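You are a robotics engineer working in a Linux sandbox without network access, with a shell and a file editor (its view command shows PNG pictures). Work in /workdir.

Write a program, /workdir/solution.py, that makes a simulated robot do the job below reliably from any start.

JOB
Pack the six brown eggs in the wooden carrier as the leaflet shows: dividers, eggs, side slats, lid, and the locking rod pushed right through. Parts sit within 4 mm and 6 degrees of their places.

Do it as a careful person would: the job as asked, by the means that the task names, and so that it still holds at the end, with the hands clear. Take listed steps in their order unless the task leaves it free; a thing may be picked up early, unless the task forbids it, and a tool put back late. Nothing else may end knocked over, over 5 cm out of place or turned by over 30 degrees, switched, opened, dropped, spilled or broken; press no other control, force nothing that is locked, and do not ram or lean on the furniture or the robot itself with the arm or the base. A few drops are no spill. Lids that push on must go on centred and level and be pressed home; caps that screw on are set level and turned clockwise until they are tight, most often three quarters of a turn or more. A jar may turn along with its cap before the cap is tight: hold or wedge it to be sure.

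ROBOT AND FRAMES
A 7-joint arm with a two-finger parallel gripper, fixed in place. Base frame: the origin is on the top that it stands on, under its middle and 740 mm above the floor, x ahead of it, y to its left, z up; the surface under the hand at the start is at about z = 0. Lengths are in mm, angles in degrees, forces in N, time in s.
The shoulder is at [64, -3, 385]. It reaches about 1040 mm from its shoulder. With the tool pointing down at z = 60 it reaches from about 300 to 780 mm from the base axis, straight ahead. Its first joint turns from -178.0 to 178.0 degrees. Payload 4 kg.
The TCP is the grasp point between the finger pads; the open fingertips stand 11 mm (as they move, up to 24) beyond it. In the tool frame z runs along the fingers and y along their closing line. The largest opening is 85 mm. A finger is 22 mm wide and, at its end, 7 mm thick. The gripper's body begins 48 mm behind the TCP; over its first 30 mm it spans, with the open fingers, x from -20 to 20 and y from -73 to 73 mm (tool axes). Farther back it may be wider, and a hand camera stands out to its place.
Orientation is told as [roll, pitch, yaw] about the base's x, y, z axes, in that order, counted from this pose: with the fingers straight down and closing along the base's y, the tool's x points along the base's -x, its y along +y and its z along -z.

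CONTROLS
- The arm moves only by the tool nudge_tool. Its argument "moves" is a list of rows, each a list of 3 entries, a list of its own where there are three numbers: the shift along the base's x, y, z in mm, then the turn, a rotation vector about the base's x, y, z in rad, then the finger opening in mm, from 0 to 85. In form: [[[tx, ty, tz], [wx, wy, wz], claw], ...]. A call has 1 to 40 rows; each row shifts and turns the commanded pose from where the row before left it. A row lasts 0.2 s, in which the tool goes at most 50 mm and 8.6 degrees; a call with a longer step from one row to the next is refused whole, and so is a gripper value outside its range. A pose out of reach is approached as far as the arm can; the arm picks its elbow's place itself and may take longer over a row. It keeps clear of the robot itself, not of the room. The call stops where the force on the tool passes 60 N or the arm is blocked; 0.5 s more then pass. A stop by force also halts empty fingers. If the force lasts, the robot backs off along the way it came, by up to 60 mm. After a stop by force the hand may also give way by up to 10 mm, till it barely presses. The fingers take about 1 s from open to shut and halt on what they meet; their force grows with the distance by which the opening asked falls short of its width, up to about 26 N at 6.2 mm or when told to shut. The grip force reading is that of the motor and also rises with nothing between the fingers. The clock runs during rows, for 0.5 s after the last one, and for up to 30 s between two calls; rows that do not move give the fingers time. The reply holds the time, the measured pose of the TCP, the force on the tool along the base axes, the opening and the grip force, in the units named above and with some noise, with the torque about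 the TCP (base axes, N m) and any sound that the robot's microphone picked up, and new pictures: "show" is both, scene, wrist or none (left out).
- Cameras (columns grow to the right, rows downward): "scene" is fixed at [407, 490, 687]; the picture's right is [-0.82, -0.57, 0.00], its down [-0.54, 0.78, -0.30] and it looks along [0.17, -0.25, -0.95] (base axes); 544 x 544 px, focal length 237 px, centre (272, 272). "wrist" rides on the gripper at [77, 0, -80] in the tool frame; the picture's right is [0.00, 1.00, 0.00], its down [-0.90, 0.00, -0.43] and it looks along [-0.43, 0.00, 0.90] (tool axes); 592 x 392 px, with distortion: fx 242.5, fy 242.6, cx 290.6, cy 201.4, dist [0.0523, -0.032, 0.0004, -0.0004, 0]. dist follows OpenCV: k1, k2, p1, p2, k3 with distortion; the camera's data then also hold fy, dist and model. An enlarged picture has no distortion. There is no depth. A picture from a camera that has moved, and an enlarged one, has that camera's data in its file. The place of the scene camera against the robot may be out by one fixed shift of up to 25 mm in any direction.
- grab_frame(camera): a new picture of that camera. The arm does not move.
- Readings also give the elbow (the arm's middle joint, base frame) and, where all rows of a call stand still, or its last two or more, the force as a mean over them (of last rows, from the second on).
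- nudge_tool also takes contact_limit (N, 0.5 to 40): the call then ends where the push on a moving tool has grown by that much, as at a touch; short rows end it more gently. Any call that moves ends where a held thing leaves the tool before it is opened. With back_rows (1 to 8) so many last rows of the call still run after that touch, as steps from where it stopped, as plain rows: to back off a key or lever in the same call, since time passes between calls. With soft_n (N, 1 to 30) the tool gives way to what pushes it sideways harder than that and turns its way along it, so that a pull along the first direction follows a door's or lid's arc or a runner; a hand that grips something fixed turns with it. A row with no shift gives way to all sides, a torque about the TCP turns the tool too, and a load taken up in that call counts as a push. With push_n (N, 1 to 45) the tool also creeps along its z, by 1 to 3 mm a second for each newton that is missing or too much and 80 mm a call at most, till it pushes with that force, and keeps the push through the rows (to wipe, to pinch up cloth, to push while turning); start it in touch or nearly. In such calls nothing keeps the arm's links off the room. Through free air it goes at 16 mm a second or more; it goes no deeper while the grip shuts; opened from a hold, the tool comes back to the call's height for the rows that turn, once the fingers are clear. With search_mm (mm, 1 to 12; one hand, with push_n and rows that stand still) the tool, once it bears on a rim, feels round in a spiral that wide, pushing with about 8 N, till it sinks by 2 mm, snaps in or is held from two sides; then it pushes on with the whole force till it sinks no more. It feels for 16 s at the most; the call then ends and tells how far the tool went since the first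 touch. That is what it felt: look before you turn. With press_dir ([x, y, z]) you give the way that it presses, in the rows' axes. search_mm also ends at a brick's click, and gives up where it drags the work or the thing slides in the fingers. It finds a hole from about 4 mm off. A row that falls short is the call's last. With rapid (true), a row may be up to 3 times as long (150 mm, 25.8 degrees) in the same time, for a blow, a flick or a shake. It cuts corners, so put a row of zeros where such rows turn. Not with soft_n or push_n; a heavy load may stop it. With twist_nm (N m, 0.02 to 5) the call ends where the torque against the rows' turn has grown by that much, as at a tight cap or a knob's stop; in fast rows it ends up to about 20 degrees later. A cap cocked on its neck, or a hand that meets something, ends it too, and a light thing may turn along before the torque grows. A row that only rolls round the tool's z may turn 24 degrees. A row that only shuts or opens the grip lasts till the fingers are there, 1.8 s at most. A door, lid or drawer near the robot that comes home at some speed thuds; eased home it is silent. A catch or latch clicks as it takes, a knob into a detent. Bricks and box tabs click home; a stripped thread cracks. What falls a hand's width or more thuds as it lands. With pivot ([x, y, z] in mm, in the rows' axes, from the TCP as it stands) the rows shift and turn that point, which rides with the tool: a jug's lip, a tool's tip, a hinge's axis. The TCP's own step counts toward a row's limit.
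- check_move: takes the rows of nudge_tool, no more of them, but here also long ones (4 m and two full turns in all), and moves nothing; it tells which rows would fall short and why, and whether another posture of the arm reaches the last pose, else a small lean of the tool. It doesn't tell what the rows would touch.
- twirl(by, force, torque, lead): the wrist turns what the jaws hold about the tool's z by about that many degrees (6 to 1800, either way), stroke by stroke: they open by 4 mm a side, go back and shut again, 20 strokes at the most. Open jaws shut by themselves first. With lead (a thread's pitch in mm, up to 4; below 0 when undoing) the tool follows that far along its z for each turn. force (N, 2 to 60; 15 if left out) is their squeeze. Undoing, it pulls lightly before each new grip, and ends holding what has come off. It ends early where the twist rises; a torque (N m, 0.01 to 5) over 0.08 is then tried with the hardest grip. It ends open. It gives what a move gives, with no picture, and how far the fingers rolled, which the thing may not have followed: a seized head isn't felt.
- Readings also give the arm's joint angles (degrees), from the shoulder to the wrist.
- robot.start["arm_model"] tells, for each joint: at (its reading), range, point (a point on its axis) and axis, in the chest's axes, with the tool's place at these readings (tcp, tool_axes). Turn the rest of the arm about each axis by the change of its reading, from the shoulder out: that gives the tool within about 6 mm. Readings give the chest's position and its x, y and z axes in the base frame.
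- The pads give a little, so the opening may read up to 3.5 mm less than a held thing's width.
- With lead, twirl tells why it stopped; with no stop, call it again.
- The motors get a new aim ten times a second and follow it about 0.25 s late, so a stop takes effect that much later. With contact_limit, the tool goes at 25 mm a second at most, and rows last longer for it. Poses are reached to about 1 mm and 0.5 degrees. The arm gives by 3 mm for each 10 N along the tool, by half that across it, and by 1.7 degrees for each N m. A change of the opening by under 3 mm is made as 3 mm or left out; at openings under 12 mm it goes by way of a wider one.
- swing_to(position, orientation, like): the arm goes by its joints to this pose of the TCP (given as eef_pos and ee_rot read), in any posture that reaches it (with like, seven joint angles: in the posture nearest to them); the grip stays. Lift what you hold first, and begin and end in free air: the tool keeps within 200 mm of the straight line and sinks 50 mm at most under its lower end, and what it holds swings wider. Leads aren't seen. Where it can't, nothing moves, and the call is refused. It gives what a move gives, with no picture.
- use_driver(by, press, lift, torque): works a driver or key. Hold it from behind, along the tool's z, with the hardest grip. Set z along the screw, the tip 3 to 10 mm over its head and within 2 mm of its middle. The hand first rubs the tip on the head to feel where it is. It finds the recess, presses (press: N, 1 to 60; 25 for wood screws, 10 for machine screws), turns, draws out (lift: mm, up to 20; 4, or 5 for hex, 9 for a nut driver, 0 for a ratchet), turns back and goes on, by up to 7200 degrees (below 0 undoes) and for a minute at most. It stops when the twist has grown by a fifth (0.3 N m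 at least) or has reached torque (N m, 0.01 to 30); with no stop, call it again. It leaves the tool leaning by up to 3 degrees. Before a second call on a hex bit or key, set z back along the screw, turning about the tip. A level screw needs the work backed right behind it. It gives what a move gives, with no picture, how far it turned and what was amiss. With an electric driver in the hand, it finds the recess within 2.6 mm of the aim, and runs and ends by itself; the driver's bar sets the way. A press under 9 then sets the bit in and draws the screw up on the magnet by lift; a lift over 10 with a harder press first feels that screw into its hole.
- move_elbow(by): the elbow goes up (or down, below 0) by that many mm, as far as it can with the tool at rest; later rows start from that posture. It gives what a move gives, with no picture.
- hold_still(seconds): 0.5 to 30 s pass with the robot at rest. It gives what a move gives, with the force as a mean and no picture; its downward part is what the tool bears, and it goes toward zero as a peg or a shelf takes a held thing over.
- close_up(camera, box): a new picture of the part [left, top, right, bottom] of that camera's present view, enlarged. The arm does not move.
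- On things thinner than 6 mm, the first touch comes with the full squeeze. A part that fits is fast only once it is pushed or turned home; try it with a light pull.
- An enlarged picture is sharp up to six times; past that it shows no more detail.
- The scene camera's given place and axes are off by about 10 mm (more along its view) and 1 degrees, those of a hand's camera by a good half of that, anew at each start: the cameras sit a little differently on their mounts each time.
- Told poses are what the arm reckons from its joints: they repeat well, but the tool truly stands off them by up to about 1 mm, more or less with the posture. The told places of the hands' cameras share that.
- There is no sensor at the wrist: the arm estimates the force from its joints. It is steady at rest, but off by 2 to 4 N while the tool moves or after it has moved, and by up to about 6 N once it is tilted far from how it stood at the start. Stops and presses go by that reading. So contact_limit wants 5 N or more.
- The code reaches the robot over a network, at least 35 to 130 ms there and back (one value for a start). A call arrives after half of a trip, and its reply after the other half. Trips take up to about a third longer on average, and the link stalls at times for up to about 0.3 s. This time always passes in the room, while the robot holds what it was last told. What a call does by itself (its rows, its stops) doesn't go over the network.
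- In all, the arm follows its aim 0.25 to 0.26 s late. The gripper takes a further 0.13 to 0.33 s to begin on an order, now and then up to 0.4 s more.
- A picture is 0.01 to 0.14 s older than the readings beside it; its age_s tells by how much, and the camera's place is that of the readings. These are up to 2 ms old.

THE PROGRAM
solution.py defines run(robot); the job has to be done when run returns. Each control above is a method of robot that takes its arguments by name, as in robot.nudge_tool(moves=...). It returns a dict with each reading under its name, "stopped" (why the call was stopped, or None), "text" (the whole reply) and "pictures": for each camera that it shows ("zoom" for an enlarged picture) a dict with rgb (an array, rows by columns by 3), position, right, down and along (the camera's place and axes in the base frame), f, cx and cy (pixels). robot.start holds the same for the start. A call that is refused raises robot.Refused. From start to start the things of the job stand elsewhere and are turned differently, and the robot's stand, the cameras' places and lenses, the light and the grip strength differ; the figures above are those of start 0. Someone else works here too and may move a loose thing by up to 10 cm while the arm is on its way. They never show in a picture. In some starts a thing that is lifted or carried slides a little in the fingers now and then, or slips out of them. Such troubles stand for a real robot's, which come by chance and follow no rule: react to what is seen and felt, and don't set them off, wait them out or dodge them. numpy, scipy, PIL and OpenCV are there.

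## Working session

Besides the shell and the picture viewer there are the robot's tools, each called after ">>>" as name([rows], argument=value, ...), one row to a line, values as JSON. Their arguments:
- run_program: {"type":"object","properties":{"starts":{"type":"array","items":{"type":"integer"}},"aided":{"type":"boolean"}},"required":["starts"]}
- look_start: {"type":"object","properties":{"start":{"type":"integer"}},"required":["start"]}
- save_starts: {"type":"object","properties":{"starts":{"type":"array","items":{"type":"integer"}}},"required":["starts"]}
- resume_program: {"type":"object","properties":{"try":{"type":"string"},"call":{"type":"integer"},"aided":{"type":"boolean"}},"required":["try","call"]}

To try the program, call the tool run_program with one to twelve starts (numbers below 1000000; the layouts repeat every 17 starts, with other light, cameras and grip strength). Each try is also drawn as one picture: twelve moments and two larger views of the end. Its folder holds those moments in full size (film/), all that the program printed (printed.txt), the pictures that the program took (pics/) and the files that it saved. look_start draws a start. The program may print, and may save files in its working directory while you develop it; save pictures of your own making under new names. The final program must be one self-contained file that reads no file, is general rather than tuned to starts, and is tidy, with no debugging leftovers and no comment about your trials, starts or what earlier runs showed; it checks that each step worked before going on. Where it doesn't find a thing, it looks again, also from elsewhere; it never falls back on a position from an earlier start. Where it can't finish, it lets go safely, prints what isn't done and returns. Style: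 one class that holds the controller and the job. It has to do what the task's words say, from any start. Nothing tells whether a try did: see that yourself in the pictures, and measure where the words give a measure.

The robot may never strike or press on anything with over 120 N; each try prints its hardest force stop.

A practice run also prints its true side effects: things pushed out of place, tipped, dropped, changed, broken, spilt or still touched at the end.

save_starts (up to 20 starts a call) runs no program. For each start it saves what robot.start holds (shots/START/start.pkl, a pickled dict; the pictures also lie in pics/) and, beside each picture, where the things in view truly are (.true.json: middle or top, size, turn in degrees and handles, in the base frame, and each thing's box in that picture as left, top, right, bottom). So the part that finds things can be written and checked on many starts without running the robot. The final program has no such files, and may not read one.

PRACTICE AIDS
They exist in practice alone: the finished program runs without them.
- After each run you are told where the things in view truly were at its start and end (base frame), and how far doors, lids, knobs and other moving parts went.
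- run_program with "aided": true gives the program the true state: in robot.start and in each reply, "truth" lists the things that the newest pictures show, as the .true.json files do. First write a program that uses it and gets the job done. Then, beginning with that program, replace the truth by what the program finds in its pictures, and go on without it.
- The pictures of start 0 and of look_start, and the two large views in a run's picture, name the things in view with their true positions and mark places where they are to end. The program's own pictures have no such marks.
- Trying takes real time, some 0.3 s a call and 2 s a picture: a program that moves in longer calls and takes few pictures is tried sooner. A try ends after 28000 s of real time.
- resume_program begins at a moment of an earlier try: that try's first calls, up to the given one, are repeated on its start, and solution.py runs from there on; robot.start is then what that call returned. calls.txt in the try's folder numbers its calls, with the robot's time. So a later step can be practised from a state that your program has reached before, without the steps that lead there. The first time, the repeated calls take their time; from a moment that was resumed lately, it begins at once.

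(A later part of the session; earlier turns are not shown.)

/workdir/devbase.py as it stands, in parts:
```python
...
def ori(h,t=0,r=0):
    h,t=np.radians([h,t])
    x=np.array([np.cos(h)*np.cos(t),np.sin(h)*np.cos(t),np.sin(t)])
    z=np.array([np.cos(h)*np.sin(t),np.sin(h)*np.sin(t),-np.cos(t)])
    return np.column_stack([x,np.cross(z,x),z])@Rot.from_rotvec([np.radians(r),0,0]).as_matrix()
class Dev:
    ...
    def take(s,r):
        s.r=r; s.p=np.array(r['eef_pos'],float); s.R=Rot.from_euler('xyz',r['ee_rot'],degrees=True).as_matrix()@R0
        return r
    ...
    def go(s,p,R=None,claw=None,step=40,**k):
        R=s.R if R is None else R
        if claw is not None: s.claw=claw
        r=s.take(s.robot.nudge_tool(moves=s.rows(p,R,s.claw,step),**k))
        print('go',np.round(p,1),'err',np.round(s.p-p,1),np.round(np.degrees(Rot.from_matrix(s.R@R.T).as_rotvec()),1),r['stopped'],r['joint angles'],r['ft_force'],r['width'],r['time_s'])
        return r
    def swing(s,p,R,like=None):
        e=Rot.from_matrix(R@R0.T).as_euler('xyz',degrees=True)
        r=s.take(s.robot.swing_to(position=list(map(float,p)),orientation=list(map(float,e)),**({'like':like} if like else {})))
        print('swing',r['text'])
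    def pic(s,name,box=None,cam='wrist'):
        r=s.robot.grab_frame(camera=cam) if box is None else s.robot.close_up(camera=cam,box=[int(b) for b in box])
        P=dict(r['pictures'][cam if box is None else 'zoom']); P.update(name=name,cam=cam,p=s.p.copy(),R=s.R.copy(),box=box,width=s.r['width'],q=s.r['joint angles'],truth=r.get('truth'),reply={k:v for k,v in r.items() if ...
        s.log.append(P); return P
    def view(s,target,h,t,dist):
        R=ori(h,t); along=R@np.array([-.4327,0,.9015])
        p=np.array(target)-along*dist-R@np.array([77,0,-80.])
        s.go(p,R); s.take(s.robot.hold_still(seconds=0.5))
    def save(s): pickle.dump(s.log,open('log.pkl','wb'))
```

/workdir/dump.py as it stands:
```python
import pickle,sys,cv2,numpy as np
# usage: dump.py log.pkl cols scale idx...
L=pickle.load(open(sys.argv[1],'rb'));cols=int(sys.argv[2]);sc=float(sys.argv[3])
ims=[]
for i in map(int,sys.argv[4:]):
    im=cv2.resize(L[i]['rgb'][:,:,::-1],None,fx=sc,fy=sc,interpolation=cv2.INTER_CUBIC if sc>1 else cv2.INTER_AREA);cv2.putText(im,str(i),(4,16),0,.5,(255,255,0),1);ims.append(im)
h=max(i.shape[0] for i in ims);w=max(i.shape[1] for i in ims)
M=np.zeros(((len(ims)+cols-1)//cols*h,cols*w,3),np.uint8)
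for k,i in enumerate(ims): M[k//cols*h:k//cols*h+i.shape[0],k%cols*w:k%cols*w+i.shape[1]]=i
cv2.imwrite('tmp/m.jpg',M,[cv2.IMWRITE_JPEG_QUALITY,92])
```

View /workdir/tmp/m1.jpg

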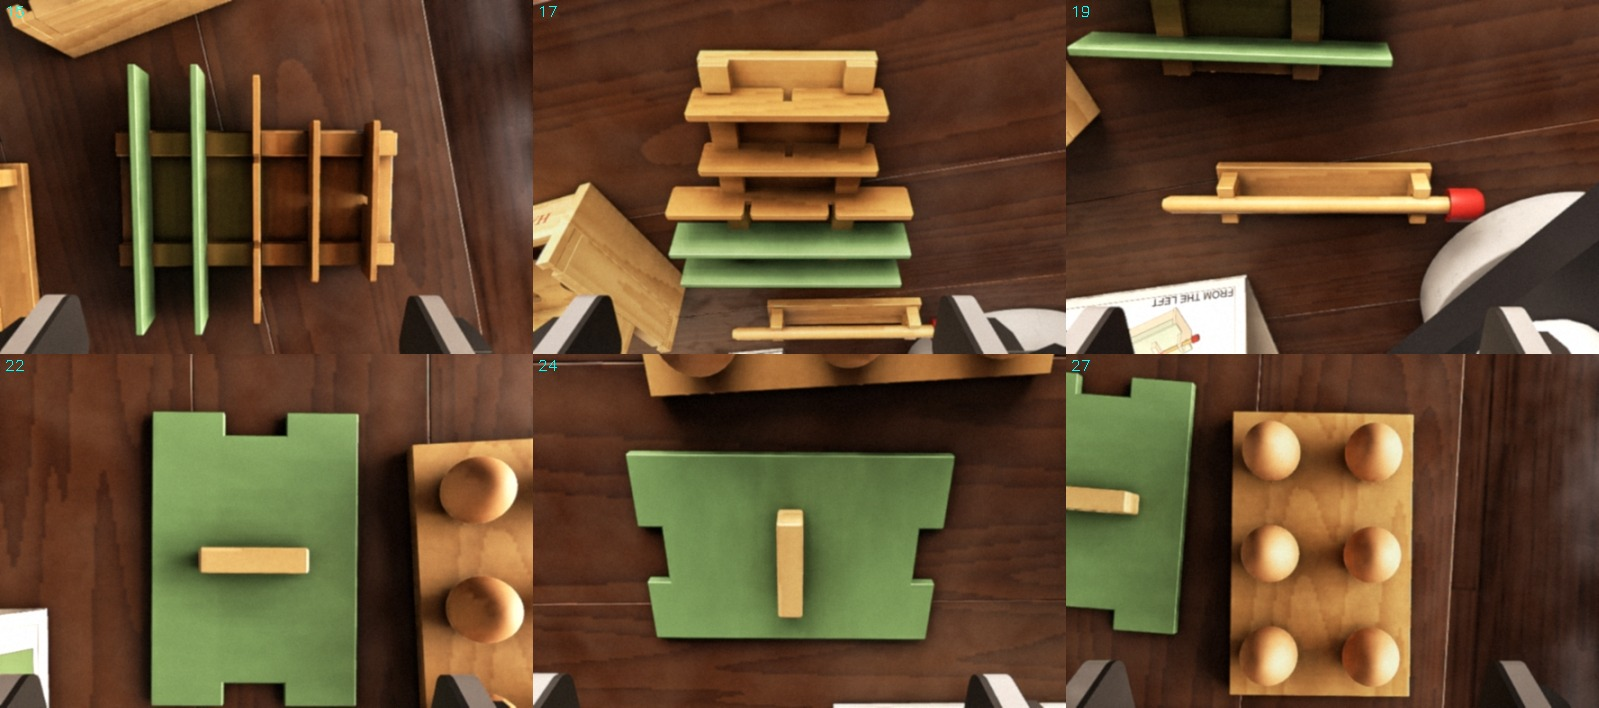

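View /workdir/tmp/m.jpg

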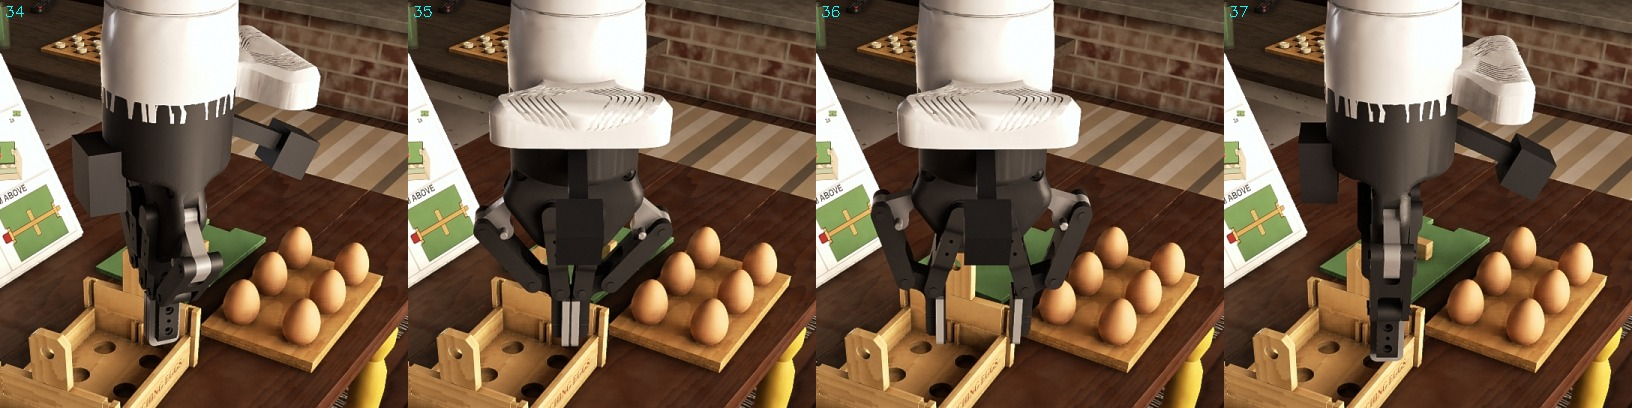

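```bash
cd /workdir && cat > devfit.py <<'E'
import numpy as np, cv2, pickle
from scipy.spatial.transform import Rotation as Rot
from scipy.ndimage import map_coordinates
from scipy.optimize import least_squares
A=np.arcsin(.4289)
MR=np.array([[0,1,0],[-np.cos(A),0,-np.sin(A)],[-np.sin(A),0,np.cos(A)]]).T
def cam(P,he):
    Rc=np.column_stack([P['right'],P['down'],P['along']]); U,_,V=np.linalg.svd(Rc); Rc=U@V
    return Rc@Rot.from_rotvec(np.radians(he[3:6])).as_matrix(), P['position']+Rc@he[:3]
def proj(P,C,X):
    v=(X-C[1])@C[0]; x=v[:,:2]/v[:,2:]
    if P.get('dist') is not None:
        k1,k2,p1,p2,_=P['dist']; r2=(x**2).sum(1); a,b=x.T; g=1+k1*r2+k2*r2**2
        x=np.column_stack([a*g+2*p1*a*b+p2*(r2+2*a*a),b*g+p1*(r2+2*b*b)+2*p2*a*b])
    return x*[P['f'],P.get('fy',P['f'])]+[P['cx']-.5,P['cy']-.5]
def mirror(bs,mx=True,my=True):
    out=[]
    for b in bs:
        for sx in ((1,-1) if mx and abs(b[0]+b[1])>1e-6 else (1,)):
            for sy in ((1,-1) if my and abs(b[2]+b[3])>1e-6 else (1,)):
                out.append([*sorted([sx*b[0],sx*b[1]]),*sorted([sy*b[2],sy*b[3]]),b[4],b[5]])
    return np.array(out,float).reshape(-1,3,2)
def inside(B,X): return ((X[:,None]>B[None,:,:,0])&(X[:,None]<B[None,:,:,1])).all(2).any(1)
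def edge_index(B,step):
    out=[]
    for i,b in enumerate(B):
        for a in range(3):
            u,v=(a+1)%3,(a+2)%3; n=max(2,int((b[a,1]-b[a,0])/step))
            for su in(0,1):
                for sv in(0,1):
                    for t in (np.arange(n)+.5)/n:
                        f=np.zeros(3);f[a],f[u],f[v]=t,su,sv; out.append([i,a,*f])
    I=np.array(out); X,T=edge_points(B,I); U=np.roll(T,1,1);V=np.roll(T,2,1)
    k=sum(inside(B,X+.05*(a*U+b*V)).astype(int) for a in(1,-1) for b in(1,-1))
    return I[k%2==1],k[k%2==1]
def edge_points(B,I):
    b=B[I[:,0].astype(int)]; return b[:,:,0]+(b[:,:,1]-b[:,:,0])*I[:,2:],np.eye(3)[I[:,1].astype(int)]
def hidden(B,X,eye):
    d=eye-X; d[np.abs(d)<1e-9]=1e-9
    t0=(B[None,:,:,0]+.02-X[:,None])/d[:,None]; t1=(B[None,:,:,1]-.02-X[:,None])/d[:,None]
    lo=np.minimum(t0,t1).max(2);hi=np.maximum(t0,t1).min(2)
    return ((hi>np.maximum(lo,0))&(lo<1)).any(1)
def circle(c,r,ax,n=24):
    a=(np.arange(n)+.5)*2*np.pi/n; u,v=np.eye(3)[(ax+1)%3],np.eye(3)[(ax+2)%3]
    return np.array(c)+r*(np.outer(np.cos(a),u)+np.outer(np.sin(a),v)),np.outer(-np.sin(a),u)+np.outer(np.cos(a),v)
def seg(a,b,n):
    a,b=np.array(a,float),np.array(b,float); return a+np.outer((np.arange(n)+.5)/n,b-a),np.tile((b-a)/np.linalg.norm(b-a),(n,1))
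def search(P,u,n,rng):
    if 'g' not in P: P['g']=cv2.GaussianBlur(P['rgb'].astype(np.float32),(0,0),.7)
    s=np.arange(-rng-1,rng+1.01,.5); t=n[:,::-1]*[1,-1]; pr=0
    for o in(-2,-1,0,1,2):
        q=(u[:,None]+s[None,:,None]*n[:,None]+o*t[:,None]).astype(np.float32)
        pr=pr+cv2.remap(P['g'],q[...,0],q[...,1],cv2.INTER_CUBIC,borderMode=cv2.BORDER_REPLICATE)/5
    g=np.linalg.norm(pr[:,2:]-pr[:,:-2],axis=2); s=s[1:-1]
    pk=(g[:,1:-1]>=g[:,2:])&(g[:,1:-1]>g[:,:-2])
    sc=pk*g[:,1:-1]*np.exp(-.5*(s[1:-1]/rng*1.5)**2); k=sc.argmax(1)+1; i=np.arange(len(u))
    a,b,c=g[i,k-1],g[i,k],g[i,k+1]
    return s[k]+.25*np.clip((a-c)/np.minimum(a-2*b+c,-1e-6),-1,1), b*(sc.max(1)>0)
def pose(p,k):
    return Rot.from_euler('xyz',[p.get(k+'rx',0),p.get(k+'ry',0),p[k+'yaw']],degrees=True).as_matrix(),np.array([p[k+'x'],p[k+'y'],p.get(k+'z',0)])
def getcam(P,p):
    k='h' if P['cam']=='wrist' else 's'
    he=np.array([p.get(k+str(j),0) for j in range(6)])+np.array([p.get(f"v{P.get('grp')}_{j}",0) for j in range(6)])
    return cam(P,he)
def pts(model,p,I,eye):
    B,ex=model(p,eye); X,T=edge_points(B,I) if len(I) else (np.zeros((0,3)),)*2
    return B,np.vstack([X]+[e[0] for e in ex]),np.vstack([T]+[e[1] for e in ex])
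def visible(P,model,k,p,step,concave=True):
    C=getcam(P,p);R,t=pose(p,k);eye=(C[1]-t)@R
    B=model(p,eye)[0]
    I=np.zeros((0,5))
    if len(B):
        I,kk=edge_index(B,step)
        if not concave: I=I[kk==1]
        if hasattr(model,'keep'): I=I[model.keep(p,*edge_points(B,I))]
    B,X,T=pts(model,p,I,eye)
    u=proj(P,C,X@R.T+t);d=proj(P,C,(X+.1*T)@R.T+t)-u; ln=np.linalg.norm(d,axis=1); n=d[:,::-1]*[1,-1]/ln[:,None]
    h,w=P['rgb'].shape[:2]; z=((X@R.T+t-C[1])@C[0])[:,2]
    ok=(u>3).all(1)&(u<[w-4,h-4]).all(1)&(ln>.03*P['f']/z)&(z>10)
    if len(B): ok&=~hidden(B,X,eye)
    return I,eye,ok,u[ok],n[ok]
def fit(obs,p,free,ranges=(12,8,5,3,2,2),step=3,prior={},concave=False):
    p0=dict(p)
    for rng in ranges:
        M=[]
        for P,model,k in obs:
            I,eye,ok,u,n=visible(P,model,k,p,step,concave)
            if not ok.any(): continue
            s,g=search(P,u,n,rng); M.append((P,model,k,I,eye,ok,u+s[:,None]*n,n,np.clip(g/25,0,1)))
        def res(v,split=False):
            q=dict(p);q.update(zip(free,v));o=[]
            for P,model,k,I,eye,ok,m,n,w in M:
                R,t=pose(q,k);X=pts(model,q,I,eye)[1][ok]
                o.append(w*((proj(P,getcam(P,q),X@R.T+t)-m)*n).sum(1))
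            if split: return o
            return np.concatenate(o+[[(q[f]-p0.get(f,0))/prior.get(f,20) for f in free]])
        r=least_squares(res,[p.get(f,0) for f in free],loss='cauchy',f_scale=max(.4,rng/5),max_nfev=8,diff_step=None)
        p.update(zip(free,map(float,r.x)))
    print('mad px',[round(float(np.median(np.abs(o[m[-1]>.9]))),2) if (m[-1]>.9).any() else None for o,m in zip(res(r.x,True),M)])
    print({f:round(p[f],2) for f in free})
    return p
def draw(obs,p,cols=2,sc=1.3,step=2,out='tmp/m.jpg'):
    ims={}
    for P,model,k in obs:
        im=ims.setdefault(id(P),cv2.resize(P['rgb'][:,:,::-1],None,fx=sc,fy=sc,interpolation=cv2.INTER_CUBIC))
        for a in (visible(P,model,k,p,step)[3]+.5)*sc-.5: cv2.circle(im,tuple((a*16).astype(int)),10,(255,80,0),-1,cv2.LINE_AA,4)
    ims=list(ims.values());h=max(i.shape[0] for i in ims);w=max(i.shape[1] for i in ims)
    M=np.zeros(((len(ims)+cols-1)//cols*h,cols*w,3),np.uint8)
    for k,i in enumerate(ims): M[k//cols*h:k//cols*h+i.shape[0],k%cols*w:k%cols*w+i.shape[1]]=i
    cv2.imwrite(out,M,[cv2.IMWRITE_JPEG_QUALITY,92])
def carrier(p,eye=None):
    g=p.get
    B=mirror([[-g('xi'),g('xi'),-g('yi'),g('yi'),0,g('zf')],[-g('xi'),g('xi'),g('yi'),g('yo'),0,g('zs')],[g('xi'),g('xo'),-g('ye'),g('ye'),0,g('zs')],
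      [g('xi'),g('xo'),-g('s0'),g('s0'),g('zs'),g('ze')],[g('sx'),g('xo'),g('s0'),g('s1'),g('zs'),g('ze')],[g('xi'),g('xo'),g('s1'),g('ye'),g('zs'),g('ze')],
      [g('xi'),g('xo'),-g('yp'),g('yp'),g('ze'),g('zc')],[g('xi'),g('xo'),-g('yt'),g('yt'),g('zc'),g('zt')],[g('gx'),g('xi'),g('g0'),g('g1'),g('zf'),g('gz')]])
    ex=[circle([i*g('hx'),j*g('hy'),g('zf')],g('hr'),2) for i in(-1,0,1) for j in(-1,1)]
    for x in(g('xi'),g('xo'),-g('xi'),-g('xo')):
        ex+=[circle([x,0,g('pz')],g('pr'),0)]+[seg([x,s*g('yp'),g('zc')],[x,s*g('yt'),g('zt')],5) for s in(1,-1)]
    return B,ex
carrier.keep=lambda p,X,T:~((X[:,2]>p['zc']-.01)&(X[:,2]<p['zt']-.01)&(np.abs(X[:,1])<p['yp']-.01))
CAR=dict(xi=85,xo=95,yi=56,yo=64,zf=12,zs=44,ye=70,s0=57,s1=63,sx=91,ze=76,yp=20,zc=118,yt=10,zt=128,gx=79,g0=2.5,g1=6,gz=36,hx=58,hy=29,hr=12.5,pz=112,pr=7)
E
cat > f1.py <<'E'
from devfit import *
L=pickle.load(open('runs/003_start3/log.pkl','rb'))
p=dict(CAR,cx=507,cy=86,cyaw=52)
obs=[(L[i],carrier,'c') for i in(2,4,6,8,10,12)]
H=['h%d'%i for i in range(6)]
fit(obs,p,H+['cx','cy','cyaw'],ranges=(20,15,12,8))
fit(obs,p,H+['cx','cy','cyaw','cz']+list(CAR),ranges=(8,6,4,3,2,2))
pickle.dump(p,open('tmp/p1.pkl','wb'))
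draw([obs[1],obs[4]],p)
E
time python3 f1.py
```

```text
mad px [0.49, 0.72, 0.83, 0.8, 1.06, 0.67]
{'h0': 5.06, 'h1': -1.59, 'h2': 7.21, 'h3': 0.2, 'h4': 0.59, 'h5': -0.12, 'cx': 506.76, 'cy': 85.13, 'cyaw': 51.98}
mad px [0.24, 0.31, 0.27, 0.28, 0.34, 0.39]
{'h0': 4.52, 'h1': -2.86, 'h2': 27.01, 'h3': 0.02, 'h4': 0.61, 'h5': -0.25, 'cx': 506.95, 'cy': 85.18, 'cyaw': 52.11, 'cz': 3.99, 'xi': 79.72, 'xo': 89.17, 'yi': 52.97, 'yo': 59.96, 'zf': 11.21, 'zs': 38.15, 'ye': 65.67, 's0': 53.44, 's1': 59.03, 'sx': 85.11, 'ze': 67.83, 'yp': 18.78, 'zc': 112.48, 'yt': 10.94, 'zt': 120.0, 'gx': 75.14, 'g0': 1.95, 'g1': 6.45, 'gz': 35.69, 'hx': 54.32, 'hy': 27.05, 'hr': 11.7, 'pz': 103.8, 'pr': 6.14}
real	0m7.496s
user	0m12.214s
sys	0m0.188s
```

View /workdir/tmp/m.jpg

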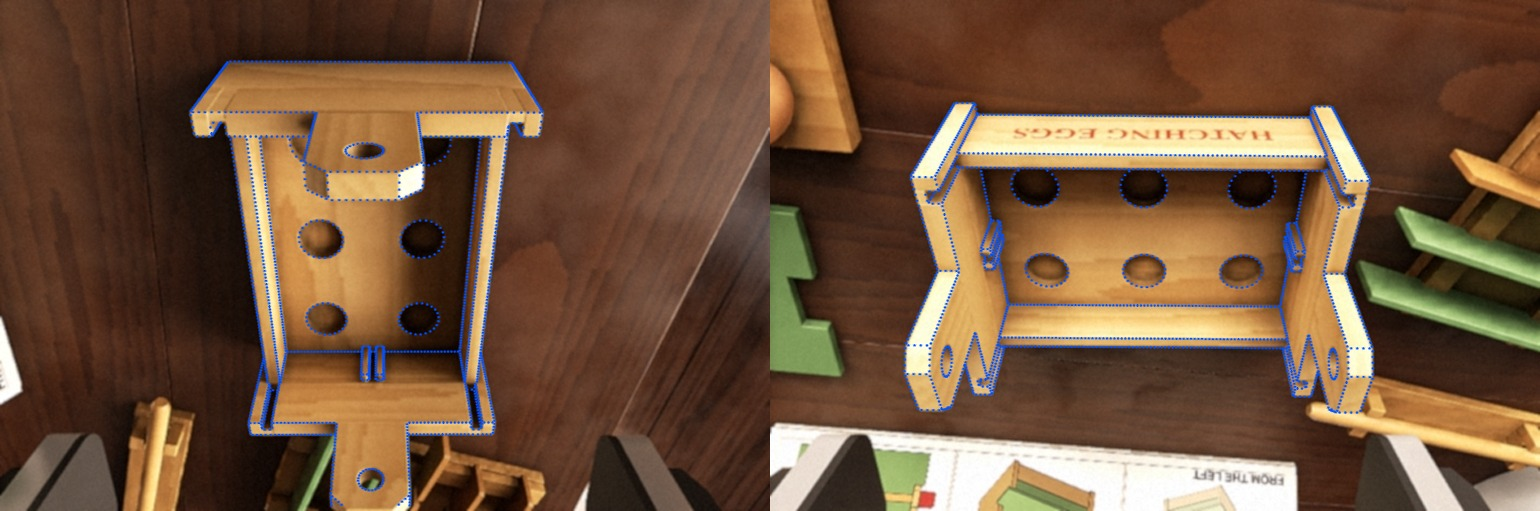

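```bash
cd /workdir && cat > f1.py <<'E'
from devfit import *
L=pickle.load(open('runs/003_start3/log.pkl','rb'))
p=dict(CAR,cx=507,cy=86,cyaw=52,zs=40.7,ze=72.3,zc=120,yt=12,gx=80,gz=38,pz=110.6,pr=6.5)
obs=[(L[i],carrier,'c') for i in(2,4,6,8,10,12)]
H=['h%d'%i for i in range(6)]
fit(obs,p,H+['cx','cy','cyaw'],ranges=(20,15,12,8))
obs.append((L[0],carrier,'c'))
fit(obs,p,H+['cx','cy','cyaw','cz']+[k for k in CAR if k not in('xo','ye','zt')],ranges=(8,6,4,3,2,2))
pickle.dump(p,open('tmp/p1.pkl','wb'))
for i in (1,2,3,4,5,6,7,8,9,10,11,12): fit([(L[i],carrier,'c')],dict(p),['cx','cy','cz','cyaw','crx','cry'],ranges=(3,2,2))
E
python3 f1.py | paste - - | cut -c1-900
cat devbase.py > solution.py; cat >> solution.py <<'E'
def run(robot):
    d=Dev(robot)
    d.go([d.p[0],d.p[1],380])
    like=[0,20,0,90,0,60,0]
    d.swing([480,50,300],ori(0,20),like=like)
    def Z(X,z,name):
        Rc=d.R@np.array([[0,1,0],[-.9033,0,-.4289],[-.4289,0,.9033]]).T
        v=(np.array(X)-d.p-d.R@[77,0,-80])@Rc-[4.8,-2.5,7]
        u=242.5*v[:2]/v[2]+[290.6-2.5,201.4]
        w,h=296/z,196/z; u=np.clip(u,[w,h],[592-w,392-h])
        d.pic(name,[u[0]-w,u[1]-h,u[0]+w,u[1]+h])['grp']=G[0]
    G=[0]
    def W(c,yaw,v): return np.array([c[0],c[1],0])+Rot.from_euler('z',yaw,degrees=True).apply(v)
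    C=lambda *v:W([507,85.2],52.1,v)
    d.view(C(70,0,50),52-90,25,210);G[0]+=1
    Z(C(0,0,50),1,'car');Z(C(82,0,38),6,'guide');Z(C(88,60,72),6,'slot');Z(C(88,-60,72),6,'slot')
    d.view(C(-85,0,50),52,-5,240);G[0]+=1
    Z(C(0,0,50),1,'car');Z(C(-82,0,30),6,'guide');Z(C(-88,60,62),6,'slot');Z(C(-85,0,112),6,'hole')
    K=lambda *v:W([378,-115],32,v)
    d.go([480,-100,250],ori(-30,0))
    d.view(K(0,0,30),32-90,-15,220);G[0]+=1
    Z(K(0,0,30),1.3,'rack');Z(K(29,0,30),6,'notch');Z(K(78,0,25),6,'end');Z(K(0,-80,20),6,'snotch');Z(K(50,-80,22),5,'send');Z(K(85,40,25),6,'slatend')
    d.view(K(0,0,30),32,-25,260);G[0]+=1
    Z(K(0,0,30),1.3,'rack');Z(K(85,20,25),4,'end');Z(K(50,-60,25),4,'end')
    d.go([450,-50,250],ori(-30,0))
    Q=lambda *v:W([232,16],34,v)
    d.view(Q(40,0,28),34-90,-10,250);G[0]+=1
    Z(Q(0,0,28),1.3,'rod');Z(Q(95,0,28),6,'tip');Z(Q(-95,0,28),6,'knob')
    d.go([480,-50,250],ori(0,10))
    d.swing([500,50,220],ori(50,20),like=like)
    def show(tag,r): 
        d.take(r);print(tag,r['time_s'],r['eef_pos'],r['ee_rot'],r['ft_force'],r['torque'])
    for i in range(4):
        show('hold',robot.hold_still(seconds=.5));P=d.pic('still');print(P['position'],P['along'],P['right'])
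    z=[[0,0,0],[0,0,0],85]
    for ax in range(3):
        for s in(.3,.3,.3,.3,.3,-.3,-.3,-.3,-.3,-.3):
            v=[0,0,0];v[ax]=s
            show(f'{ax} {s}',robot.nudge_tool(moves=[[v,[0,0,0],85]]))
    for s in(.2,.2,.2,-.2,-.2,-.2): show(f'yaw {s}',robot.nudge_tool(moves=[[[0,0,0],[0,0,np.radians(s)],85]]))
    for s in(-5,-5,-5,-5,5,5,-5,-5): show(f'z {s}',robot.nudge_tool(moves=[[[0,0,s/2],[0,0,0],85]]*2))
    d.save()
E
```

```text
mad px [0.27, 0.38, 0.27, 0.35, 0.49, 0.36]	{'h0': 4.88, 'h1': -3.05, 'h2': 8.41, 'h3': 0.04, 'h4': 0.61, 'h5': -0.26, 'cx': 506.9, 'cy': 85.14, 'cyaw': 52.1}
mad px [0.27, 0.31, 0.26, 0.27, 0.37, 0.38, 0.38]	{'h0': 4.48, 'h1': -3.25, 'h2': 8.49, 'h3': 0.0, 'h4': 0.68, 'h5': -0.37, 'cx': 506.93, 'cy': 85.2, 'cyaw': 52.23, 'cz': -0.04, 'xi': 84.95, 'yi': 56.4, 'yo': 63.89, 'zf': 12.05, 'zs': 40.76, 's0': 56.95, 's1': 62.9, 'sx': 90.67, 'ze': 72.38, 'yp': 20.02, 'zc': 119.9, 'yt': 11.66, 'gx': 80.03, 'g0': 2.11, 'g1': 6.78, 'gz': 39.86, 'hx': 57.87, 'hy': 28.82, 'hr': 12.45, 'pz': 110.69, 'pr': 6.54}
mad px [0.2]	{'cx': 506.98, 'cy': 85.5, 'cz': 0.41, 'cyaw': 52.17, 'crx': -0.14, 'cry': -0.01}
mad px [0.16]	{'cx': 506.92, 'cy': 85.15, 'cz': 0.45, 'cyaw': 52.21, 'crx': -0.17, 'cry': -0.01}
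mad px [0.25]	{'cx': 507.15, 'cy': 85.34, 'cz': 0.01, 'cyaw': 52.22, 'crx': 0.01, 'cry': -0.01}
mad px [0.2]	{'cx': 507.01, 'cy': 84.98, 'cz': -0.12, 'cyaw': 52.24, 'crx': -0.02, 'cry': 0.05}
mad px [0.24]	{'cx': 506.69, 'cy': 85.63, 'cz': -0.03, 'cyaw': 52.27, 'crx': 0.13, 'cry': -0.24}
mad px [0.25]	{'cx': 506.94, 'cy': 85.22, 'cz': -0.08, 'cyaw': 52.32, 'crx': 0.12, 'cry': -0.26}
mad px [0.22]	{'cx': 507.38, 'cy': 85.19, 'cz': 0.17, 'cyaw': 52.16, 'crx': -0.06, 'cry': 0.03}
mad px [0.18]	{'cx': 507.09, 'cy': 85.36, 'cz': -0.05, 'cyaw': 52.2, 'crx': -0.03, 'cry': -0.01}
mad px [0.23]	{'cx': 507.07, 'cy': 85.19, 'cz': -0.71, 'cyaw': 52.25, 'crx': -0.29, 'cry': -0.12}
mad px [0.27]	{'cx': 506.81, 'cy': 85.37, 'cz': -0.6, 'cyaw': 52.23, 'crx': -0.11, 'cry': -0.15}
mad px [0.31]	{'cx': 507.05, 'cy': 84.8, 'cz': 0.03, 'cyaw': 52.1, 'crx': -0.29, 'cry': -0.1}
mad px [0.26]	{'cx': 506.97, 'cy': 85.28, 'cz': -0.07, 'cyaw': 52.15, 'crx': -0.25, 'cry': -0.2}
```

>>> run_program(starts=[3])

```text
start 3: the program ran to its end; ended at 83 s after 88 calls; force stops 0; side effects: none; picture: runs/004_start3/film.png
truly, at the start (base frame, mm): egg carrier middle [507.0, 86.0, 64.0], turned 52.0 degrees; long divider middle [378.0, -115.0, 24.0], turned 32.0 degrees; short divider middle [421.0, -183.0, 24.0], turned 32.0 degrees; side slat middle [357.0, -81.0, 26.0], turned 32.0 degrees; short divider middle [400.0, -149.0, 24.0], turned 32.0 degrees; side slat middle [335.0, -48.0, 26.0], turned 32.0 degrees; brown egg middle [685.0, 176.0, 37.0], turned 48.0 degrees; brown egg middle [735.0, 232.0, 37.0], turned 48.0 degrees; brown egg middle [786.0, 287.0, 37.0], turned 48.0 degrees; brown egg middle [740.0, 126.0, 37.0], turned 48.0 degrees; brown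 egg middle [791.0, 181.0, 37.0], turned 48.0 degrees; brown egg middle [841.0, 236.0, 37.0], turned 48.0 degrees; carrier lid middle [656.0, 356.0, 15.0], turned 44.0 degrees; locking rod middle [232.0, 16.0, 28.0], turned -56.0 degrees; slotted board middle [378.0, -115.0, 9.0], turned 32.0 degrees; egg board middle [762.0, 206.0, 7.0], turned 48.0 degrees
truly, at the end (base frame, mm): egg carrier middle [507.0, 86.0, 64.0], turned 52.0 degrees; long divider middle [378.0, -115.0, 24.0], turned 32.0 degrees; short divider middle [421.0, -183.0, 24.0], turned 32.0 degrees; side slat middle [357.0, -81.0, 26.0], turned 32.0 degrees; short divider middle [400.0, -149.0, 24.0], turned 32.0 degrees; side slat middle [335.0, -48.0, 26.0], turned 32.0 degrees; brown egg middle [685.0, 176.0, 37.0], turned 48.0 degrees; brown egg middle [735.0, 232.0, 37.0], turned 48.0 degrees; brown egg middle [786.0, 287.0, 37.0], turned 48.0 degrees; brown egg middle [740.0, 126.0, 37.0], turned 48.0 degrees; brown egg middle [791.0, 181.0, 37.0], turned 48.0 degrees; brown egg middle [841.0, 236.0, 37.0], turned 48.0 degrees; carrier lid middle [656.0, 356.0, 15.0], turned 44.0 degrees; locking rod middle [232.0, 16.0, 28.0], turned -56.0 degrees; slotted board middle [378.0, -115.0, 9.0], turned 32.0 degrees; rod rest middle [230.0, 16.0, 15.0], turned 34.0 degrees
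00.4, 50.8, 219.9] [0.0, 19.7, -130.2] [-0.3, -0.9, 0.1] [0.14, -0.16, -0.01]
1 -0.3 60.6 [500.4, 50.8, 219.9] [0.0, 19.7, -130.2] [-0.4, -0.8, 0.1] [0.13, -0.17, -0.02]
1 -0.3 61.4 [500.1, 50.0, 219.9] [0.0, 19.8, -130.2] [-0.2, -0.4, 0.0] [0.1, -0.14, 0.01]
1 -0.3 62.2 [500.1, 49.9, 219.8] [0.0, 19.7, -130.2] [-0.1, -0.4, 0.0] [0.1, -0.13, 0.0]
2 0.3 63.0 [500.1, 50.0, 219.8] [0.0, 19.7, -130.2] [-0.2, -0.5, 0.0] [0.09, -0.14, 0.0]
2 0.3 63.8 [500.2, 49.8, 220.8] [0.0, 19.7, -130.3] [-0.5, 0.1, -0.2] [0.01, -0.2, -0.05]
2 0.3 64.6 [500.2, 49.8, 220.8] [0.0, 19.7, -130.2] [-0.4, 0.2, -0.2] [0.01, -0.19, -0.05]
2 0.3 65.4 [500.2, 49.8, 220.8] [0.0, 19.7, -130.2] [-0.4, 0.2, -0.2] [0.0, -0.19, -0.05]
2 0.3 66.2 [500.2, 50.0, 222.0] [0.0, 19.7, -130.3] [0.0, 0.3, -0.3] [0.01, -0.12, -0.05]
2 -0.3 67.0 [500.5, 49.8, 220.9] [0.0, 19.7, -130.2] [0.1, 0.5, 0.3] [0.1, -0.14, 0.02]
2 -0.3 67.8 [500.4, 49.9, 220.9] [0.0, 19.7, -130.2] [0.1, 0.5, 0.3] [0.1, -0.15, 0.03]
2 -0.3 68.6 [500.5, 49.9, 221.0] [0.0, 19.7, -130.2] [0.1, 0.5, 0.2] [0.1, -0.15, 0.03]
2 -0.3 69.4 [500.5, 49.8, 221.0] [0.0, 19.7, -130.2] [0.1, 0.5, 0.3] [0.1, -0.14, 0.03]
2 -0.3 70.2 [500.3, 50.0, 219.7] [0.0, 19.7, -130.2] [0.5, -0.6, 0.3] [0.1, 0.01, 0.13]
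yaw 0.2 71.0 [500.4, 49.9, 219.9] [0.0, 19.7, -129.7] [-0.1, -0.8, 0.7] [0.06, -0.05, 0.1]
yaw 0.2 71.9 [500.3, 50.0, 219.7] [0.0, 19.7, -129.7] [0.0, -0.9, 0.6] [0.07, -0.04, 0.11]
yaw 0.2 72.7 [500.3, 50.0, 219.8] [0.0, 19.7, -129.7] [-0.1, -0.8, 0.7] [0.07, -0.05, 0.11]
yaw -0.2 73.5 [500.3, 50.0, 219.7] [0.0, 19.7, -129.7] [-0.1, -0.8, 0.6] [0.07, -0.05, 0.1]
yaw -0.2 74.3 [500.3, 50.0, 219.8] [0.0, 19.7, -129.7] [0.0, -0.9, 0.7] [0.06, -0.03, 0.1]
yaw -0.2 75.1 [500.3, 50.0, 219.8] [0.0, 19.7, -129.7] [-0.1, -0.9, 0.6] [0.08, -0.04, 0.1]
z -5 76.1 [500.2, 49.8, 214.7] [-0.1, 19.7, -129.8] [-0.1, -1.8, 1.1] [0.45, -0.09, 0.27]
z -5 77.1 [499.7, 49.9, 209.6] [-0.1, 19.7, -129.8] [-0.5, -1.0, 0.8] [0.21, -0.16, 0.2]
z -5 78.1 [500.1, 49.7, 205.0] [0.0, 19.8, -129.7] [-0.4, -0.5, 0.3] [0.04, -0.13, 0.14]
z -5 79.1 [500.1, 49.9, 200.0] [0.0, 19.7, -129.7] [-1.7, -0.5, 0.2] [0.07, -0.27, 0.11]
z 5 80.1 [499.9, 50.2, 204.9] [0.0, 19.8, -129.8] [-1.0, -1.6, -1.0] [0.3, -0.25, -0.03]
z 5 81.1 [500.4, 49.7, 210.1] [0.0, 19.7, -129.8] [-0.5, 0.2, -0.9] [0.06, -0.24, 0.0]
z -5 82.2 [500.0, 50.2, 204.7] [0.0, 19.8, -129.7] [0.3, -0.3, 0.8] [-0.02, -0.07, 0.29]
z -5 83.2 [499.9, 50.1, 199.8] [-0.1, 19.7, -129.7] [-0.7, -0.4, 1.6] [0.04, -0.18, 0.16]
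```

```bash
cd /workdir && grep -A27 -m1 '^hold' runs/004_start3/printed.txt | cut -c1-75; python3 dump.py runs/004_start3/log.pkl 3 0.85 1 2 5 6 7 9 10 11 12 13 18 19
```

```text
hold 42.4 [500.2, 49.9, 220.0] [0.0, 19.7, -130.2] [-1.9, -0.9, 0.4] [0.01,
[529.3  83.9 321.2] [-0.0623 -0.0762 -0.9952] [ 0.7641 -0.6451  0.0015]
hold 43.6 [500.2, 49.9, 220.0] [0.0, 19.7, -130.2] [-1.9, -0.8, 0.6] [0.0, 
[529.3  83.9 321.2] [-0.0623 -0.0762 -0.9952] [ 0.7641 -0.6452  0.0015]
hold 44.8 [500.2, 49.9, 220.0] [0.0, 19.7, -130.2] [-1.9, -0.9, 0.6] [0.0, 
[529.3  83.9 321.2] [-0.0623 -0.0762 -0.9952] [ 0.7641 -0.6451  0.0015]
hold 46.0 [500.2, 49.9, 220.0] [0.0, 19.7, -130.2] [-2.0, -0.8, 0.5] [0.01,
[529.3  83.9 321.2] [-0.0623 -0.0762 -0.9952] [ 0.7641 -0.6452  0.0015]
0 0.3 46.9 [500.2, 49.9, 220.0] [0.0, 19.7, -130.2] [-1.9, -0.8, 0.6] [0.01
0 0.3 47.7 [500.2, 49.9, 220.0] [0.0, 19.7, -130.2] [-1.9, -0.8, 0.5] [0.01
0 0.3 48.6 [500.2, 49.9, 220.0] [0.0, 19.7, -130.2] [-1.9, -0.8, 0.6] [0.0,
0 0.3 49.4 [501.3, 49.8, 220.0] [0.0, 19.7, -130.2] [-1.4, -0.5, 0.7] [-0.1
0 0.3 50.2 [501.2, 49.8, 219.9] [0.0, 19.7, -130.2] [-1.6, -0.5, 0.7] [-0.1
0 -0.3 51.0 [501.2, 49.8, 220.0] [0.0, 19.7, -130.2] [-1.6, -0.5, 0.8] [-0.
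0 -0.3 51.8 [501.2, 49.8, 220.0] [0.0, 19.7, -130.2] [-1.5, -0.5, 0.7] [-0.
0 -0.3 52.6 [500.2, 50.0, 219.9] [0.0, 19.7, -130.2] [-0.2, -0.4, 0.5] [0.0
0 -0.3 53.4 [500.3, 49.9, 220.0] [0.0, 19.7, -130.2] [-0.2, -0.4, 0.6] [0.0
0 -0.3 54.2 [500.3, 49.9, 219.9] [0.0, 19.7, -130.2] [-0.2, -0.4, 0.5] [-0.
1 0.3 55.0 [500.3, 49.9, 219.9] [0.0, 19.7, -130.2] [-0.2, -0.4, 0.6] [-0.0
1 0.3 55.8 [500.4, 50.8, 219.8] [0.0, 19.7, -130.2] [-0.3, -0.9, 0.1] [0.13
1 0.3 56.6 [500.4, 50.8, 219.9] [0.0, 19.7, -130.2] [-0.4, -1.0, 0.1] [0.15
1 0.3 57.4 [500.4, 50.8, 219.9] [0.0, 19.7, -130.2] [-0.3, -0.8, 0.0] [0.13
1 0.3 58.2 [500.4, 50.8, 219.9] [0.0, 19.7, -130.2] [-0.4, -0.8, 0.1] [0.13
1 -0.3 59.0 [500.4, 50.8, 219.9] [0.0, 19.7, -130.2] [-0.5, -0.9, 0.0] [0.1
1 -0.3 59.8 [500.4, 50.8, 219.9] [0.0, 19.7, -130.2] [-0.3, -0.9, 0.1] [0.1
1 -0.3 60.6 [500.4, 50.8, 219.9] [0.0, 19.7, -130.2] [-0.4, -0.8, 0.1] [0.1
1 -0.3 61.4 [500.1, 50.0, 219.9] [0.0, 19.8, -130.2] [-0.2, -0.4, 0.0] [0.1
1 -0.3 62.2 [500.1, 49.9, 219.8] [0.0, 19.7, -130.2] [-0.1, -0.4, 0.0] [0.1
```

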